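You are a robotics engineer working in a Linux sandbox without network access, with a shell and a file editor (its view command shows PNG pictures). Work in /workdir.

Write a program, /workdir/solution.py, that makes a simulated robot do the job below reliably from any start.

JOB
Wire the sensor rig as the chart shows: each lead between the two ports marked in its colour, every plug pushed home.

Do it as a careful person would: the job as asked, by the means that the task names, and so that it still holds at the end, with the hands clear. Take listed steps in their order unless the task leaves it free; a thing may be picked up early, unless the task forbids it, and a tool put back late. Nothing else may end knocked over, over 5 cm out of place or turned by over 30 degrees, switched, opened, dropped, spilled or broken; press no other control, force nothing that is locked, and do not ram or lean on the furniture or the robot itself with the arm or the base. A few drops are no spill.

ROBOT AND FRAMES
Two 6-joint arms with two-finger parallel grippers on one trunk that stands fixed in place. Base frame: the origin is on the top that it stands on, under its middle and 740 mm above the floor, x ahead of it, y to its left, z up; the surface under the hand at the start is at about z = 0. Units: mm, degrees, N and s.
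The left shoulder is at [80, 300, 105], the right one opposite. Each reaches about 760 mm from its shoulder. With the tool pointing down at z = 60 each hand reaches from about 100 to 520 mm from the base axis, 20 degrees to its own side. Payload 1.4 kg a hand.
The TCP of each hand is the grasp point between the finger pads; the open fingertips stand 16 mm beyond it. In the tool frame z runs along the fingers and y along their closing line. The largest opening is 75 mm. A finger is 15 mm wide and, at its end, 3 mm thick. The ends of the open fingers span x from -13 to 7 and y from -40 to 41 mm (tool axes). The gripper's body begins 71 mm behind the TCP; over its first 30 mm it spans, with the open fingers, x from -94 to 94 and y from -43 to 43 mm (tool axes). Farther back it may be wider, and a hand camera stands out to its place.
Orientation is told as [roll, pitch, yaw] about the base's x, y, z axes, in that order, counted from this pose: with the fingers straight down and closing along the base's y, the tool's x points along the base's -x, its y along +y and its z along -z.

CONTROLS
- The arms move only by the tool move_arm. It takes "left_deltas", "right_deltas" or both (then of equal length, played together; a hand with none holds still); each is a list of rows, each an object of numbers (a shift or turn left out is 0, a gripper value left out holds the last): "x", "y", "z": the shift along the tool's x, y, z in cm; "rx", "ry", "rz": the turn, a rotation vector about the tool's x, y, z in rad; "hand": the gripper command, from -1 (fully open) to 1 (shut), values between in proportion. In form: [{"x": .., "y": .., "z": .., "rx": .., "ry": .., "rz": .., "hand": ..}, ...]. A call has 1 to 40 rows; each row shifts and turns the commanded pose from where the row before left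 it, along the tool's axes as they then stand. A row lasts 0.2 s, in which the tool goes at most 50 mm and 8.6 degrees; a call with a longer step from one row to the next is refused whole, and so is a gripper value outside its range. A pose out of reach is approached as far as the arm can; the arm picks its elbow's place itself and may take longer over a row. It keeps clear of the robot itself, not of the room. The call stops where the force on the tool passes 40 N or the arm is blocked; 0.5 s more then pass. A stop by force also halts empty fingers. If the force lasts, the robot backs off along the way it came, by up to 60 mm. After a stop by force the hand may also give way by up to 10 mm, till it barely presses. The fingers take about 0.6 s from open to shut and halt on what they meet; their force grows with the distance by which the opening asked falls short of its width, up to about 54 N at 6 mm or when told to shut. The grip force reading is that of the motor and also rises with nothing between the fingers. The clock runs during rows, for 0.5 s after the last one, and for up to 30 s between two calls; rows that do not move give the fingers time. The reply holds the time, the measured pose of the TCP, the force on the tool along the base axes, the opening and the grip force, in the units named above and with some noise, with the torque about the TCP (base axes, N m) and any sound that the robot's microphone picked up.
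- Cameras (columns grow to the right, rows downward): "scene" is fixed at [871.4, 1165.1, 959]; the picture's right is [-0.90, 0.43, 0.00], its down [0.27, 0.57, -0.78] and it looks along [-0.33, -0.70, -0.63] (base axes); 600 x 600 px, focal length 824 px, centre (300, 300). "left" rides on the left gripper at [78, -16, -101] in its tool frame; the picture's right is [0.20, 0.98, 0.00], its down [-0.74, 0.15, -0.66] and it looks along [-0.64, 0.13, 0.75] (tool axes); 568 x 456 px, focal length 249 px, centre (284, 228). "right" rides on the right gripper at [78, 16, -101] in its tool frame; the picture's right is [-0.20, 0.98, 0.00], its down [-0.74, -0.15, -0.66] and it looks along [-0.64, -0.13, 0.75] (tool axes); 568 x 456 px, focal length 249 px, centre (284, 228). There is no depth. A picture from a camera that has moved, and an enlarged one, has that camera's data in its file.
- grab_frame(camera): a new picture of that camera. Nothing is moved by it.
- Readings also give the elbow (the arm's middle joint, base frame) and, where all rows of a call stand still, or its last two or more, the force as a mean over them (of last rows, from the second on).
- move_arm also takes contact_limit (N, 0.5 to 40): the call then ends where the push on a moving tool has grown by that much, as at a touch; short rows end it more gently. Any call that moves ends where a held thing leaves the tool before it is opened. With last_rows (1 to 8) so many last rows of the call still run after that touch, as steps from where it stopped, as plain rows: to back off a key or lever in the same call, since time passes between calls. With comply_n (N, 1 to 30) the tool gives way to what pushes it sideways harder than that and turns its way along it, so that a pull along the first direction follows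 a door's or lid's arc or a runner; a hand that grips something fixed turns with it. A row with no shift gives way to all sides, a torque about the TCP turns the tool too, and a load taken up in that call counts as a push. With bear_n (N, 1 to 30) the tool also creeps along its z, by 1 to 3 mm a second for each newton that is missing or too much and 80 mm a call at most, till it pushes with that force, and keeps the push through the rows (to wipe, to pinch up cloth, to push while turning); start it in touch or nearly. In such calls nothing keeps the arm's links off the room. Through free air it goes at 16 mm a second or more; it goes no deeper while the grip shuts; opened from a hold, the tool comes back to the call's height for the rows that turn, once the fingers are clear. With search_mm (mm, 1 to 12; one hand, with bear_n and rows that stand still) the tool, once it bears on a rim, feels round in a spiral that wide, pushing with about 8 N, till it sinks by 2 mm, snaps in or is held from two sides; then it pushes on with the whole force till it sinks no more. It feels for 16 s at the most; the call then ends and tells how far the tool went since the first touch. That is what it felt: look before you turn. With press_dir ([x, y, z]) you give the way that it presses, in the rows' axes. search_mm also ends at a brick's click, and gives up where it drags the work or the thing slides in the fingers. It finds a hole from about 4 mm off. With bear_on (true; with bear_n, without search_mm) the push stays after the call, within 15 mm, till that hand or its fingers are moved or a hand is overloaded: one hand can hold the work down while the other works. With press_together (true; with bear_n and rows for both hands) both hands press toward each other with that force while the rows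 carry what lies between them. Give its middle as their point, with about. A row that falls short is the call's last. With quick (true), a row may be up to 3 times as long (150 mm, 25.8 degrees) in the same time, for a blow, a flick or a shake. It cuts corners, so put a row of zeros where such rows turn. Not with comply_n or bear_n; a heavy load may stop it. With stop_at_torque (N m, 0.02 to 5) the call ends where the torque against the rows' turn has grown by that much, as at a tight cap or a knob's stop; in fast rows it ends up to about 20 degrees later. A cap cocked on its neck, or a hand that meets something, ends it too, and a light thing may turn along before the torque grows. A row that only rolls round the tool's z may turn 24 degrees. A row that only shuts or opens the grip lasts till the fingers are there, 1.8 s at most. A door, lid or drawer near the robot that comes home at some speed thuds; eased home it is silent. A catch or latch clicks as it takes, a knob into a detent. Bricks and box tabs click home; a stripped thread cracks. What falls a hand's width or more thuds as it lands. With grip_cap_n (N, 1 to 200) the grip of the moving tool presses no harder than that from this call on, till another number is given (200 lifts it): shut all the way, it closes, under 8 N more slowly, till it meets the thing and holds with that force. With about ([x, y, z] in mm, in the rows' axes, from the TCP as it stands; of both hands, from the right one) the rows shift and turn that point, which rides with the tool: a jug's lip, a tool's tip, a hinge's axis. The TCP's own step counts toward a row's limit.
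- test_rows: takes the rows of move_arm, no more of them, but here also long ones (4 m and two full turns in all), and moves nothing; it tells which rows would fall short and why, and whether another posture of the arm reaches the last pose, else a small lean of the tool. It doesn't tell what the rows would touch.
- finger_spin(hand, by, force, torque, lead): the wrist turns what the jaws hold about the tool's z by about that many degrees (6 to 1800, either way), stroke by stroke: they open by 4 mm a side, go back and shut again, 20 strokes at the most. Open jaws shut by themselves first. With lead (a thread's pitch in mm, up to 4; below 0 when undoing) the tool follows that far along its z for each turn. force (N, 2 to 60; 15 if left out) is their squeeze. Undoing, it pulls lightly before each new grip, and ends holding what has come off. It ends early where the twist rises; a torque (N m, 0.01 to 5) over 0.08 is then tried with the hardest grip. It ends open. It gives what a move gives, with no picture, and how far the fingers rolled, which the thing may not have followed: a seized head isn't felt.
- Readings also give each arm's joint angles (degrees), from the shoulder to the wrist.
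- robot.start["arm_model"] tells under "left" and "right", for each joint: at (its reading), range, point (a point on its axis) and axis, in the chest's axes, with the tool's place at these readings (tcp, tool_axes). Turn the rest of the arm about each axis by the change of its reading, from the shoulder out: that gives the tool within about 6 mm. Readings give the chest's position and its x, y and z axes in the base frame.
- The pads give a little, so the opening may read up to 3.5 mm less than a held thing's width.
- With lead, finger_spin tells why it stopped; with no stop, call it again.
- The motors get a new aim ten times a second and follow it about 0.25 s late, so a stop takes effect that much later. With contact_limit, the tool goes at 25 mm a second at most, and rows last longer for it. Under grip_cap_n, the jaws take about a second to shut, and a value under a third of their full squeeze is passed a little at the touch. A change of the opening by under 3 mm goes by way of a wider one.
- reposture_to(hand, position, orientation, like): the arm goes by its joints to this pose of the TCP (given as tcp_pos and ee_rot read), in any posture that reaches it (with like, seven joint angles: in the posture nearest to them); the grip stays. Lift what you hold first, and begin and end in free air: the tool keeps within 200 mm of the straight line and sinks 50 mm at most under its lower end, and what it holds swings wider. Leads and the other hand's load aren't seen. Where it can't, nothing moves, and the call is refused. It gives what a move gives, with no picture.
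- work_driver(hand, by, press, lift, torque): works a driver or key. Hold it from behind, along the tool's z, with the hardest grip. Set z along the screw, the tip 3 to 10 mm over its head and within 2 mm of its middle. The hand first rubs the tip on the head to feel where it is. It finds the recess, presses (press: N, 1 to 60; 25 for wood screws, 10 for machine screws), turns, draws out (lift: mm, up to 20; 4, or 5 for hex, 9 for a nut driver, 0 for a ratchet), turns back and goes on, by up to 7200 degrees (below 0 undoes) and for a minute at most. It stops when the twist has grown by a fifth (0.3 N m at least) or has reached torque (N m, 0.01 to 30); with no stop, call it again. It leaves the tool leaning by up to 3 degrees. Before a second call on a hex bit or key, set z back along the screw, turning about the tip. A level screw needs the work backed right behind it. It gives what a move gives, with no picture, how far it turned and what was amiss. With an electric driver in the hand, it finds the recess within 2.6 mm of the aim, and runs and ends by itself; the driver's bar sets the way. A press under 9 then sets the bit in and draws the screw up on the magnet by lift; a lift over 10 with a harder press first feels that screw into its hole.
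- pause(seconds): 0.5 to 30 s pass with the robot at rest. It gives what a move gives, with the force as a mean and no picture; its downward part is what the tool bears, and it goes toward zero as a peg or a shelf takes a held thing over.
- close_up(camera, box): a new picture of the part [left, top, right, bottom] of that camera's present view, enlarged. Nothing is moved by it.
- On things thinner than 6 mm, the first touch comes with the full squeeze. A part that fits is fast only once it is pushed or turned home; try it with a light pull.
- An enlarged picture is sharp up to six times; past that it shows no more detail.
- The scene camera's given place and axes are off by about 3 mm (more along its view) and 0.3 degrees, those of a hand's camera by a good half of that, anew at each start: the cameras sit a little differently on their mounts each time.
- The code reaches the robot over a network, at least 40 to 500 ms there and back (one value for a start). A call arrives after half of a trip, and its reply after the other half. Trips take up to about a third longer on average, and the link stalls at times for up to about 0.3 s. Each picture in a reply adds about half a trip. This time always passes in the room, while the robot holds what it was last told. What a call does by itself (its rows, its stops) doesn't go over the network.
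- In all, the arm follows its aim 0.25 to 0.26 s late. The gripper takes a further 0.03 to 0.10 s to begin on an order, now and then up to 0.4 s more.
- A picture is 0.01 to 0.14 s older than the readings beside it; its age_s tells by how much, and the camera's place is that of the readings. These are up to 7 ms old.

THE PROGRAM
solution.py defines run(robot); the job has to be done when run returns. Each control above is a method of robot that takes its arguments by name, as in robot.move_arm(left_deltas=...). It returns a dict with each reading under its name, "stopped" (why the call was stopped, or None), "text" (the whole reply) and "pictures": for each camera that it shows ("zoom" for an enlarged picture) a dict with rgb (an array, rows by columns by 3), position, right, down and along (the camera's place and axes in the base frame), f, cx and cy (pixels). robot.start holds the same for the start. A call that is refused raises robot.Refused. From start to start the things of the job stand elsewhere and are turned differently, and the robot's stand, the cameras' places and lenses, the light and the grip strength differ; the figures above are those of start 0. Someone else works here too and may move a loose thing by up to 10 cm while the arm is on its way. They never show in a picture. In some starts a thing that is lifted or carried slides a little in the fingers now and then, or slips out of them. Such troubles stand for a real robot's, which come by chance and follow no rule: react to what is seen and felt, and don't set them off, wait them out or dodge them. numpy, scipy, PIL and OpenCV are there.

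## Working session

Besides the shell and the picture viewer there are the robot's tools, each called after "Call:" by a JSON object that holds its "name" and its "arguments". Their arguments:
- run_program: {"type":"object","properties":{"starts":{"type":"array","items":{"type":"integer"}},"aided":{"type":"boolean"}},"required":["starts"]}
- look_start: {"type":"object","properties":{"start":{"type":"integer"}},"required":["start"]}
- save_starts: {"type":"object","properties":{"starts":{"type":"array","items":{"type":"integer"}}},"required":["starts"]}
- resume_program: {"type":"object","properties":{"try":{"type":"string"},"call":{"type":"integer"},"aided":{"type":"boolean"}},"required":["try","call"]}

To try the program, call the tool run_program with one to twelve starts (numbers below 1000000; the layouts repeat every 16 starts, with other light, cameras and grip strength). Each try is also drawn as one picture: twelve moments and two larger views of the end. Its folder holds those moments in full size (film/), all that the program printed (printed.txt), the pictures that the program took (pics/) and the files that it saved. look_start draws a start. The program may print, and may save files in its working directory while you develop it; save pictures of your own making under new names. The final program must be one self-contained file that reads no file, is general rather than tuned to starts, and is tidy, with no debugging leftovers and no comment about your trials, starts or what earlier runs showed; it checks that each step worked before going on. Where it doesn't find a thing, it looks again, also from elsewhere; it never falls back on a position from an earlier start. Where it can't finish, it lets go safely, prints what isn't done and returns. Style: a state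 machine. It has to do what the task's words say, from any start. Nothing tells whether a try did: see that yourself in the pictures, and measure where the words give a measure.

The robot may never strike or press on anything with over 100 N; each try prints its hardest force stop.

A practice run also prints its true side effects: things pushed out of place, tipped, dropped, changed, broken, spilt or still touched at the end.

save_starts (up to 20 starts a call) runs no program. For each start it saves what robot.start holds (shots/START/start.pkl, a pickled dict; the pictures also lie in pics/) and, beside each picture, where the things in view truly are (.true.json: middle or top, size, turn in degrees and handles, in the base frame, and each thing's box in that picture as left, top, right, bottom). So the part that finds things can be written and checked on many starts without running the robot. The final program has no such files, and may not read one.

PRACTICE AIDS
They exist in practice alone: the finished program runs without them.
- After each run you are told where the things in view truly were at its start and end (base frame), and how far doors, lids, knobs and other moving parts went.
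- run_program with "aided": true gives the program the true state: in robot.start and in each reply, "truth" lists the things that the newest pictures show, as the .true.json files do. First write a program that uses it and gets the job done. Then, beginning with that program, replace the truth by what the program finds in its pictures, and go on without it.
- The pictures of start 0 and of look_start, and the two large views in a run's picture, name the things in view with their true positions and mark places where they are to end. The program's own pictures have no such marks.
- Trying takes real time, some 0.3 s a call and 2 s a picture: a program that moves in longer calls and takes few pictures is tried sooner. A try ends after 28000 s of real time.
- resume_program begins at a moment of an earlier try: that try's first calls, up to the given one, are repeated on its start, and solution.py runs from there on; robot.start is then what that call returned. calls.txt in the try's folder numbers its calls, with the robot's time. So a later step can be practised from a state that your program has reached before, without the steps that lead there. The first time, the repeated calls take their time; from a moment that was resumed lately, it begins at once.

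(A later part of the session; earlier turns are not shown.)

Call:
{"name": "run_program", "arguments": {"starts": [128,129,130,131,132,133,134,136,137,140,142,143], "aided": false}}

```text
start 128: the program ran to its end; ended at 1215 s after 738 calls; force stops 2, the hardest at 40 N; side effects: none; picture: runs/050_start128/film.png
truly, at the start (base frame, mm): blue lead middle [433.0, 585.0, 3.0]; blue plug middle [380.0, 481.0, 5.0], turned -18.0 degrees; blue plug middle [418.0, 469.0, 5.0], turned -18.0 degrees; yellow lead middle [617.0, 454.0, 3.0]; yellow plug middle [531.0, 371.0, 6.0], turned -37.0 degrees; yellow plug middle [563.0, 347.0, 6.0], turned -37.0 degrees; red lead middle [678.0, 392.0, 3.0]; red plug middle [584.0, 321.0, 6.0], turned -43.0 degrees; red plug middle [613.0, 294.0, 6.0], turned -43.0 degrees; green lead middle [10.0, 70.0, 3.0]; green plug middle [90.0, 171.0, 7.0], turned -47.0 degrees; green plug middle [117.0, 141.0, 7.0], turned -47.0 degrees; purple lead middle [98.0, -18.0, 3.0]; purple plug middle [206.0, 29.0, 5.0], turned -76.0 degrees; purple plug middle [215.0, -10.0, 5.0], turned -76.0 degrees; orange lead middle [145.0, -150.0, 3.0]
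truly, at the end (base frame, mm): blue lead middle [446.0, 227.0, 77.0]; blue plug middle [387.0, 145.0, 56.0], turned -45.0 degrees; blue plug middle [431.0, 321.0, 56.0], turned -45.0 degrees; yellow lead middle [396.0, 231.0, 53.0]; yellow plug middle [397.0, 287.0, 53.0], turned 176.0 degrees; yellow plug middle [455.0, 212.0, 53.0], turned -35.0 degrees; red lead middle [357.0, 181.0, 50.0]; red plug middle [356.0, 245.0, 56.0], turned -159.0 degrees; red plug middle [422.0, 178.0, 55.0], turned -55.0 degrees; green lead middle [291.0, 163.0, 57.0]; green plug middle [353.0, 110.0, 45.0], turned 26.0 degrees; green plug middle [321.0, 211.0, 45.0], turned -146.0 degrees; purple lead middle [414.0, 212.0, 73.0]; purple plug middle [489.0, 245.0, 56.0], turned 135.0 degrees; purple plug middle [279.0, 169.0, 57.0], turned -45.0 degrees; orange lead middle [283.0, 130.0, 61.0]

start 129: the program ran to its end; ended at 1545 s after 811 calls; force stops 0; side effects: none; picture: runs/050_start129/film.png
truly, at the start (base frame, mm): blue lead middle [522.0, 567.0, 3.0]; blue plug middle [433.0, 490.0, 5.0], turned -39.0 degrees; blue plug middle [464.0, 465.0, 5.0], turned -39.0 degrees; yellow lead middle [633.0, 482.0, 3.0]; yellow plug middle [554.0, 392.0, 6.0], turned -32.0 degrees; yellow plug middle [588.0, 371.0, 6.0], turned -32.0 degrees; red lead middle [680.0, 386.0, 3.0]; red plug middle [590.0, 310.0, 6.0], turned -40.0 degrees; red plug middle [620.0, 284.0, 6.0], turned -40.0 degrees; green lead middle [9.0, -6.0, 3.0]; green plug middle [93.0, 91.0, 7.0], turned -50.0 degrees; green plug middle [119.0, 60.0, 7.0], turned -50.0 degrees; purple lead middle [89.0, -43.0, 3.0]; purple plug middle [186.0, 32.0, 5.0], turned -57.0 degrees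; purple plug middle [195.0, -8.0, 5.0], turned -55.0 degrees; orange lead middle [145.0, -126.0, 3.0]
truly, at the end (base frame, mm): blue lead middle [445.0, 225.0, 75.0]; blue plug middle [387.0, 145.0, 56.0], turned -45.0 degrees; blue plug middle [431.0, 321.0, 56.0], turned -45.0 degrees; yellow lead middle [447.0, 291.0, 53.0]; yellow plug middle [397.0, 287.0, 53.0], turned -18.0 degrees; yellow plug middle [455.0, 212.0, 53.0], turned 17.0 degrees; red lead middle [365.0, 199.0, 61.0]; red plug middle [355.0, 245.0, 56.0], turned -178.0 degrees; red plug middle [422.0, 177.0, 56.0], turned -54.0 degrees; green lead middle [285.0, 129.0, 52.0]; green plug middle [321.0, 211.0, 45.0], turned 1.0 degrees; green plug middle [354.0, 110.0, 45.0], turned -59.0 degrees; purple lead middle [395.0, 198.0, 83.0]; purple plug middle [488.0, 246.0, 56.0], turned 134.0 degrees; purple plug middle [279.0, 168.0, 56.0], turned -44.0 degrees; orange lead middle [311.0, 133.0, 62.0]

start 130: the program ran to its end; ended at 1710 s after 991 calls; force stops 0; side effects: none; picture: runs/050_start130/film.png
truly, at the start (base frame, mm): blue lead middle [447.0, 497.0, 3.0]; blue plug middle [351.0, 429.0, 5.0], turned -45.0 degrees; blue plug middle [379.0, 401.0, 5.0], turned -45.0 degrees; yellow lead middle [610.0, 438.0, 3.0]; yellow plug middle [525.0, 354.0, 6.0], turned -36.0 degrees; yellow plug middle [557.0, 330.0, 6.0], turned -36.0 degrees; red lead middle [684.0, 408.0, 3.0]; red plug middle [610.0, 316.0, 6.0], turned -29.0 degrees; red plug middle [644.0, 296.0, 6.0], turned -29.0 degrees; green lead middle [11.0, 127.0, 3.0]; green plug middle [119.0, 195.0, 7.0], turned -67.0 degrees; green plug middle [135.0, 158.0, 7.0], turned -67.0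 degrees; purple lead middle [111.0, -49.0, 3.0]; purple plug middle [197.0, 32.0, 5.0], turned -56.0 degrees; purple plug middle [219.0, -1.0, 5.0], turned -56.0 degrees; orange lead middle [190.0, -115.0, 3.0]
truly, at the end (base frame, mm): blue lead middle [457.0, 222.0, 83.0]; blue plug middle [387.0, 145.0, 56.0], turned -45.0 degrees; yellow lead middle [439.0, 289.0, 61.0]; yellow plug middle [397.0, 287.0, 53.0], turned -11.0 degrees; yellow plug middle [455.0, 212.0, 53.0], turned -7.0 degrees; red lead middle [434.0, 252.0, 54.0]; red plug middle [355.0, 245.0, 55.0], turned -143.0 degrees; red plug middle [422.0, 178.0, 55.0], turned 125.0 degrees; green lead middle [314.0, 110.0, 65.0]; green plug middle [353.0, 110.0, 45.0], turned -10.0 degrees; green plug middle [321.0, 211.0, 45.0], turned -30.0 degrees; purple lead middle [380.0, 183.0, 76.0]; purple plug middle [488.0, 246.0, 56.0], turned -44.0 degrees; purple plug middle [279.0, 168.0, 56.0], turned 136.0 degrees; orange lead middle [289.0, 125.0, 45.0]; orange plug middle [245.0, 134.0, 53.0], turned 11.0 degrees

start 131: the program ran to its end; ended at 2860 s after 1830 calls; force stops 1, the hardest at 40 N; side effects: yellow lead a on the floor; yellow lead b on the floor; picture: runs/050_start131/film.png
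truly, at the start (base frame, mm): blue lead middle [506.0, 504.0, 3.0]; blue plug middle [397.0, 461.0, 5.0], turned -59.0 degrees; blue plug middle [417.0, 427.0, 5.0], turned -59.0 degrees; yellow lead middle [644.0, 488.0, 3.0]; yellow plug middle [564.0, 399.0, 6.0], turned -33.0 degrees; yellow plug middle [597.0, 378.0, 6.0], turned -33.0 degrees; red lead middle [700.0, 371.0, 3.0]; red plug middle [595.0, 317.0, 6.0], turned -53.0 degrees; red plug middle [619.0, 285.0, 6.0], turned -53.0 degrees; green lead middle [18.0, 22.0, 3.0]; green plug middle [89.0, 128.0, 7.0], turned -43.0 degrees; green plug middle [118.0, 101.0, 7.0], turned -43.0 degrees; purple lead middle [140.0, -52.0, 3.0]; purple plug middle [232.0, 21.0, 5.0], turned -62.0 degrees; purple plug middle [251.0, -15.0, 5.0], turned -62.0 degrees; orange lead middle [292.0, -188.0, 3.0]
truly, at the end (base frame, mm): blue lead middle [384.0, 237.0, 86.0]; blue plug middle [387.0, 145.0, 56.0], turned -45.0 degrees; blue plug middle [431.0, 320.0, 56.0], turned 135.0 degrees; yellow lead middle [163.0, 593.0, -736.0]; yellow plug middle [136.0, 593.0, -734.0], turned 97.0 degrees; yellow plug middle [179.0, 444.0, -733.0], turned -176.0 degrees; red lead middle [354.0, 187.0, 48.0]; red plug middle [355.0, 245.0, 56.0], turned -146.0 degrees; red plug middle [422.0, 178.0, 56.0], turned -36.0 degrees; green lead middle [287.0, 147.0, 59.0]; green plug middle [353.0, 111.0, 45.0], turned 57.0 degrees; green plug middle [321.0, 211.0, 45.0], turned -152.0 degrees; purple lead middle [397.0, 170.0, 61.0]; purple plug middle [488.0, 246.0, 56.0], turned -44.0 degrees; purple plug middle [278.0, 169.0, 56.0], turned -44.0 degrees; orange lead middle [240.0, 68.0, 53.0]
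Not done: the yellow plug is not home in port 2.
Not done: the yellow plug is not home in port 8.

start 132: the program ran to its end; ended at 1383 s after 710 calls; force stops 0; side effects: none; picture: runs/050_start132/film.png
truly, at the start (base frame, mm): blue lead middle [643.0, 517.0, 4.0]; blue plug middle [534.0, 474.0, 5.0], turned -58.0 degrees; blue plug middle [551.0, 449.0, 5.0], turned -66.0 degrees; yellow lead middle [627.0, 467.0, 4.0]; yellow plug middle [543.0, 390.0, 6.0], turned 126.0 degrees; yellow plug middle [564.0, 365.0, 6.0], turned 149.0 degrees; red lead middle [697.0, 418.0, 3.0]; red plug middle [644.0, 312.0, 6.0], turned -15.0 degrees; red plug middle [683.0, 302.0, 6.0], turned -16.0 degrees; green lead middle [40.0, -16.0, 3.0]; green plug middle [127.0, 78.0, 7.0], turned -52.0 degrees; green plug middle [152.0, 46.0, 7.0], turned -52.0 degrees; purple lead middle [129.0, -79.0, 3.0]; purple plug middle [199.0, 16.0, 5.0], turned -46.0 degrees; purple plug middle [227.0, -13.0, 5.0], turned -46.0 degrees; orange lead middle [240.0, -155.0, 3.0]
truly, at the end (base frame, mm): blue lead middle [419.0, 247.0, 51.0]; blue plug middle [387.0, 144.0, 56.0], turned 136.0 degrees; blue plug middle [431.0, 321.0, 56.0], turned 136.0 degrees; yellow lead middle [465.0, 289.0, 60.0]; yellow plug middle [455.0, 212.0, 53.0], turned -170.0 degrees; yellow plug middle [397.0, 287.0, 53.0], turned 144.0 degrees; red lead middle [440.0, 252.0, 64.0]; red plug middle [355.0, 245.0, 56.0], turned -90.0 degrees; red plug middle [421.0, 179.0, 56.0], turned -36.0 degrees; green lead middle [293.0, 117.0, 58.0]; green plug middle [321.0, 211.0, 45.0], turned -14.0 degrees; green plug middle [353.0, 110.0, 45.0], turned -41.0 degrees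; purple lead middle [407.0, 217.0, 67.0]; purple plug middle [489.0, 246.0, 56.0], turned 135.0 degrees; purple plug middle [278.0, 169.0, 56.0], turned -44.0 degrees; orange lead middle [296.0, 120.0, 51.0]

start 133: the program ran to its end; ended at 1289 s after 683 calls; force stops 0; side effects: none; picture: runs/050_start133/film.png
truly, at the start (base frame, mm): blue lead middle [518.0, 460.0, 3.0]; blue plug middle [416.0, 402.0, 5.0], turned -51.0 degrees; blue plug middle [442.0, 371.0, 5.0], turned -51.0 degrees; yellow lead middle [579.0, 368.0, 3.0]; yellow plug middle [473.0, 312.0, 6.0], turned -53.0 degrees; yellow plug middle [497.0, 280.0, 6.0], turned -53.0 degrees; red lead middle [634.0, 315.0, 3.0]; red plug middle [531.0, 257.0, 6.0], turned -51.0 degrees; red plug middle [556.0, 226.0, 6.0], turned -51.0 degrees; green lead middle [-22.0, -8.0, 3.0]; green plug middle [33.0, 108.0, 7.0], turned -34.0 degrees; green plug middle [66.0, 85.0, 7.0], turned -34.0 degrees; purple lead middle [85.0, -138.0, 3.0]; purple plug middle [181.0, -70.0, 5.0], turned -64.0 degrees; purple plug middle [198.0, -106.0, 5.0], turned -64.0 degrees; orange lead middle [165.0, -280.0, 3.0]
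truly, at the end (base frame, mm): blue lead middle [381.0, 154.0, 62.0]; blue plug middle [317.0, 74.0, 56.0], turned -45.0 degrees; blue plug middle [360.0, 250.0, 56.0], turned -46.0 degrees; yellow lead middle [385.0, 199.0, 47.0]; yellow plug middle [385.0, 141.0, 54.0], turned -115.0 degrees; yellow plug middle [326.0, 216.0, 53.0], turned -40.0 degrees; red lead middle [306.0, 150.0, 81.0]; red plug middle [284.0, 174.0, 56.0], turned -175.0 degrees; red plug middle [351.0, 107.0, 56.0], turned -36.0 degrees; green lead middle [244.0, 46.0, 61.0]; green plug middle [283.0, 40.0, 45.0], turned 12.0 degrees; green plug middle [250.0, 140.0, 46.0], turned -55.0 degrees; purple lead middle [318.0, 155.0, 88.0]; purple plug middle [418.0, 176.0, 56.0], turned -45.0 degrees; purple plug middle [208.0, 97.0, 56.0], turned -45.0 degrees; orange lead middle [229.0, 8.0, 72.0]

start 134: the program ran to its end; ended at 1015 s after 626 calls; force stops 0; side effects: none; picture: runs/050_start134/film.png
truly, at the start (base frame, mm): blue lead middle [395.0, 432.0, 3.0]; blue plug middle [290.0, 378.0, 5.0], turned -53.0 degrees; blue plug middle [314.0, 346.0, 5.0], turned -53.0 degrees; yellow lead middle [565.0, 406.0, 3.0]; yellow plug middle [470.0, 324.0, 6.0], turned -44.0 degrees; yellow plug middle [503.0, 310.0, 6.0], turned -46.0 degrees; red lead middle [624.0, 333.0, 4.0]; red plug middle [546.0, 247.0, 6.0], turned 135.0 degrees; red plug middle [575.0, 231.0, 6.0], turned 162.0 degrees; green lead middle [-40.0, 20.0, 3.0]; green plug middle [70.0, 86.0, 7.0], turned -50.0 degrees; purple lead middle [104.0, -164.0, 4.0]; purple plug middle [166.0, -65.0, 5.0], turned -40.0 degrees; purple plug middle [196.0, -91.0, 5.0], turned -44.0 degrees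; orange lead middle [117.0, -217.0, 3.0]; orange plug middle [211.0, -144.0, 6.0], turned -61.0 degrees
truly, at the end (base frame, mm): blue lead middle [386.0, 150.0, 71.0]; blue plug middle [316.0, 74.0, 56.0], turned -45.0 degrees; blue plug middle [360.0, 250.0, 56.0], turned -46.0 degrees; yellow lead middle [394.0, 222.0, 56.0]; yellow plug middle [384.0, 142.0, 53.0], turned -148.0 degrees; yellow plug middle [327.0, 216.0, 53.0], turned -37.0 degrees; red lead middle [358.0, 178.0, 62.0]; red plug middle [284.0, 174.0, 56.0], turned 110.0 degrees; red plug middle [350.0, 108.0, 57.0], turned 145.0 degrees; green lead middle [222.0, 55.0, 57.0]; green plug middle [283.0, 40.0, 45.0], turned -15.0 degrees; green plug middle [250.0, 140.0, 45.0], turned -77.0 degrees; purple lead middle [305.0, 168.0, 69.0]; purple plug middle [419.0, 177.0, 56.0], turned -45.0 degrees; purple plug middle [208.0, 98.0, 56.0], turned -44.0 degrees; orange lead middle [219.0, 47.0, 86.0]

start 136: the program ran to its end; ended at 2515 s after 1374 calls; force stops 5, the hardest at 50 N; side effects: none; picture: runs/050_start136/film.png
truly, at the start (base frame, mm): blue lead middle [542.0, 431.0, 4.0]; blue plug middle [431.0, 391.0, 5.0], turned -60.0 degrees; blue plug middle [451.0, 357.0, 5.0], turned -59.0 degrees; yellow lead middle [566.0, 382.0, 4.0]; yellow plug middle [473.0, 310.0, 6.0], turned -43.0 degrees; yellow plug middle [498.0, 280.0, 6.0], turned -42.0 degrees; red lead middle [657.0, 275.0, 3.0]; red plug middle [549.0, 229.0, 6.0], turned -57.0 degrees; green lead middle [-35.0, 55.0, 3.0]; green plug middle [28.0, 166.0, 7.0], turned -39.0 degrees; green plug middle [60.0, 141.0, 7.0], turned -39.0 degrees; purple lead middle [47.0, -132.0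, 4.0]; purple plug middle [124.0, -34.0, 5.0], turned -45.0 degrees; purple plug middle [141.0, -76.0, 5.0], turned -42.0 degrees; orange lead middle [54.0, -193.0, 4.0]; orange plug middle [144.0, -138.0, 6.0], turned -80.0 degrees
truly, at the end (base frame, mm): blue lead middle [368.0, 166.0, 78.0]; blue plug middle [317.0, 74.0, 56.0], turned 135.0 degrees; blue plug middle [361.0, 250.0, 56.0], turned -46.0 degrees; yellow lead middle [402.0, 229.0, 56.0]; yellow plug middle [327.0, 216.0, 53.0], turned -84.0 degrees; yellow plug middle [384.0, 141.0, 53.0], turned -35.0 degrees; red lead middle [279.0, 114.0, 45.0]; red plug middle [284.0, 174.0, 55.0], turned -160.0 degrees; red plug middle [352.0, 107.0, 56.0], turned -40.0 degrees; green lead middle [283.0, 53.0, 58.0]; green plug middle [283.0, 40.0, 45.0], turned -23.0 degrees; green plug middle [250.0, 140.0, 45.0], turned -33.0 degrees; purple lead middle [317.0, 140.0, 65.0]; purple plug middle [208.0, 98.0, 56.0], turned 135.0 degrees; purple plug middle [418.0, 176.0, 56.0], turned -44.0 degrees; orange lead middle [273.0, 84.0, 76.0]

start 137: the program ran to its end; ended at 1702 s after 997 calls; force stops 2, the hardest at 40 N; side effects: none; picture: runs/050_start137/film.png
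truly, at the start (base frame, mm): blue lead middle [551.0, 544.0, 3.0]; blue plug middle [461.0, 469.0, 5.0], turned -41.0 degrees; blue plug middle [491.0, 443.0, 5.0], turned -41.0 degrees; yellow lead middle [692.0, 438.0, 3.0]; yellow plug middle [575.0, 409.0, 6.0], turned -70.0 degrees; yellow plug middle [592.0, 374.0, 6.0], turned -63.0 degrees; red lead middle [647.0, 333.0, 4.0]; red plug middle [613.0, 218.0, 6.0], turned -10.0 degrees; red plug middle [651.0, 217.0, 6.0], turned -4.0 degrees; green lead middle [85.0, -49.0, 4.0]; green plug middle [108.0, 77.0, 7.0], turned -19.0 degrees; green plug middle [145.0, 63.0, 7.0], turned -20.0 degrees; purple lead middle [114.0, -99.0, 4.0]; purple plug middle [175.0, 1.0, 5.0], turned -41.0 degrees; purple plug middle [205.0, -25.0, 5.0], turned -41.0 degrees; orange lead middle [198.0, -123.0, 3.0]
truly, at the end (base frame, mm): blue lead middle [451.0, 228.0, 63.0]; blue plug middle [387.0, 144.0, 56.0], turned -45.0 degrees; blue plug middle [431.0, 320.0, 56.0], turned -45.0 degrees; yellow lead middle [468.0, 286.0, 44.0]; yellow plug middle [397.0, 287.0, 53.0], turned -51.0 degrees; yellow plug middle [455.0, 212.0, 53.0], turned 16.0 degrees; red lead middle [421.0, 248.0, 57.0]; red plug middle [356.0, 245.0, 56.0], turned -25.0 degrees; red plug middle [422.0, 178.0, 55.0], turned 82.0 degrees; green lead middle [294.0, 117.0, 51.0]; green plug middle [321.0, 211.0, 46.0], turned 40.0 degrees; green plug middle [353.0, 110.0, 45.0], turned -18.0 degrees; purple lead middle [414.0, 204.0, 74.0]; purple plug middle [279.0, 169.0, 56.0], turned -45.0 degrees; purple plug middle [489.0, 246.0, 56.0], turned 135.0 degrees; orange lead middle [282.0, 138.0, 62.0]

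start 140: the program ran to its end; ended at 1051 s after 645 calls; force stops 0; side effects: none; picture: runs/050_start140/film.png
truly, at the start (base frame, mm): blue lead middle [548.0, 538.0, 3.0]; blue plug middle [455.0, 467.0, 5.0], turned -43.0 degrees; blue plug middle [484.0, 439.0, 5.0], turned -43.0 degrees; yellow lead middle [636.0, 447.0, 4.0]; yellow plug middle [538.0, 375.0, 5.0], turned -45.0 degrees; yellow plug middle [568.0, 351.0, 5.0], turned -42.0 degrees; red lead middle [687.0, 408.0, 4.0]; red plug middle [627.0, 307.0, 6.0], turned -24.0 degrees; red plug middle [663.0, 292.0, 6.0], turned -21.0 degrees; green lead middle [4.0, 111.0, 3.0]; green plug middle [127.0, 147.0, 7.0], turned -82.0 degrees; green plug middle [132.0, 107.0, 7.0], turned -82.0 degrees; purple lead middle [112.0, -59.0, 3.0]; purple plug middle [194.0, 25.0, 5.0], turned -54.0 degrees; purple plug middle [218.0, -7.0, 5.0], turned -54.0 degrees; orange lead middle [180.0, -132.0, 3.0]
truly, at the end (base frame, mm): blue lead middle [450.0, 219.0, 63.0]; blue plug middle [387.0, 145.0, 56.0], turned -45.0 degrees; blue plug middle [431.0, 321.0, 56.0], turned -45.0 degrees; yellow lead middle [435.0, 267.0, 54.0]; yellow plug middle [397.0, 287.0, 53.0], turned -25.0 degrees; yellow plug middle [455.0, 212.0, 53.0], turned 43.0 degrees; red lead middle [418.0, 237.0, 51.0]; red plug middle [355.0, 245.0, 55.0], turned -143.0 degrees; red plug middle [421.0, 178.0, 56.0], turned -54.0 degrees; green lead middle [310.0, 111.0, 67.0]; green plug middle [354.0, 110.0, 45.0], turned -40.0 degrees; green plug middle [321.0, 211.0, 45.0], turned -50.0 degrees; purple lead middle [406.0, 200.0, 70.0]; purple plug middle [489.0, 245.0, 56.0], turned 135.0 degrees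; purple plug middle [279.0, 169.0, 56.0], turned -44.0 degrees; orange lead middle [247.0, 94.0, 58.0]

start 142: the program ran to its end; ended at 1524 s after 916 calls; force stops 1, the hardest at 40 N; side effects: none; picture: runs/050_start142/film.png
truly, at the start (base frame, mm): blue lead middle [399.0, 549.0, 3.0]; blue plug middle [353.0, 441.0, 5.0], turned -14.0 degrees; blue plug middle [391.0, 431.0, 5.0], turned -14.0 degrees; yellow lead middle [643.0, 465.0, 3.0]; yellow plug middle [552.0, 387.0, 6.0], turned -40.0 degrees; yellow plug middle [583.0, 361.0, 6.0], turned -40.0 degrees; red lead middle [694.0, 326.0, 3.0]; red plug middle [632.0, 226.0, 6.0], turned -22.0 degrees; red plug middle [669.0, 211.0, 6.0], turned -22.0 degrees; green lead middle [72.0, 84.0, 3.0]; green plug middle [112.0, 206.0, 7.0], turned -27.0 degrees; green plug middle [148.0, 187.0, 7.0], turned -27.0 degrees; purple lead middle [122.0, -45.0, 3.0]; purple plug middle [195.0, 47.0, 5.0], turned -48.0 degrees; purple plug middle [222.0, 17.0, 5.0], turned -48.0 degrees; orange lead middle [138.0, -132.0, 3.0]
truly, at the end (base frame, mm): blue lead middle [448.0, 229.0, 68.0]; blue plug middle [388.0, 144.0, 56.0], turned -45.0 degrees; blue plug middle [431.0, 321.0, 56.0], turned -47.0 degrees; yellow lead middle [399.0, 227.0, 48.0]; yellow plug middle [398.0, 287.0, 53.0], turned -130.0 degrees; yellow plug middle [455.0, 212.0, 53.0], turned 3.0 degrees; red lead middle [434.0, 251.0, 57.0]; red plug middle [421.0, 179.0, 56.0], turned -126.0 degrees; red plug middle [355.0, 245.0, 55.0], turned 147.0 degrees; green lead middle [342.0, 104.0, 64.0]; green plug middle [354.0, 110.0, 45.0], turned 39.0 degrees; green plug middle [321.0, 211.0,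 46.0], turned -54.0 degrees; purple lead middle [422.0, 203.0, 80.0]; purple plug middle [489.0, 246.0, 56.0], turned 135.0 degrees; purple plug middle [279.0, 169.0, 56.0], turned -45.0 degrees; orange lead middle [291.0, 115.0, 56.0]

start 143: the program ran to its end; ended at 3389 s after 1715 calls; force stops 5, the hardest at 45 N; side effects: none; picture: runs/050_start143/film.png
truly, at the start (base frame, mm): blue lead middle [390.0, 510.0, 3.0]; blue plug middle [318.0, 417.0, 5.0], turned -28.0 degrees; blue plug middle [353.0, 399.0, 5.0], turned -28.0 degrees; yellow lead middle [578.0, 382.0, 3.0]; yellow plug middle [477.0, 317.0, 6.0], turned -48.0 degrees; yellow plug middle [504.0, 287.0, 6.0], turned -48.0 degrees; red lead middle [645.0, 346.0, 3.0]; red plug middle [544.0, 283.0, 6.0], turned -48.0 degrees; red plug middle [571.0, 254.0, 6.0], turned -48.0 degrees; green lead middle [-68.0, 78.0, 3.0]; green plug middle [26.0, 165.0, 7.0], turned -56.0 degrees; green plug middle [48.0, 131.0, 7.0], turned -56.0 degrees; purple lead middle [14.0, -126.0, 3.0]; purple plug middle [108.0, -55.0, 5.0], turned -63.0 degrees; purple plug middle [126.0, -90.0, 5.0], turned -63.0 degrees; orange lead middle [243.0, -290.0, 3.0]
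truly, at the end (base frame, mm): blue lead middle [358.0, 146.0, 66.0]; blue plug middle [317.0, 74.0, 56.0], turned 134.0 degrees; blue plug middle [360.0, 250.0, 56.0], turned -46.0 degrees; yellow lead middle [398.0, 187.0, 65.0]; yellow plug middle [385.0, 142.0, 53.0], turned -127.0 degrees; yellow plug middle [327.0, 217.0, 53.0], turned -65.0 degrees; red lead middle [299.0, 126.0, 40.0]; red plug middle [284.0, 174.0, 55.0], turned -140.0 degrees; red plug middle [350.0, 108.0, 56.0], turned -49.0 degrees; green lead middle [239.0, 65.0, 43.0]; green plug middle [283.0, 40.0, 45.0], turned -4.0 degrees; green plug middle [250.0, 140.0, 45.0], turned -58.0 degrees; purple lead middle [297.0, 131.0, 54.0]; purple plug middle [209.0, 98.0, 56.0], turned -45.0 degrees; purple plug middle [418.0, 174.0, 59.0], turned -46.0 degrees; orange lead middle [186.0, 13.0, 66.0]
```

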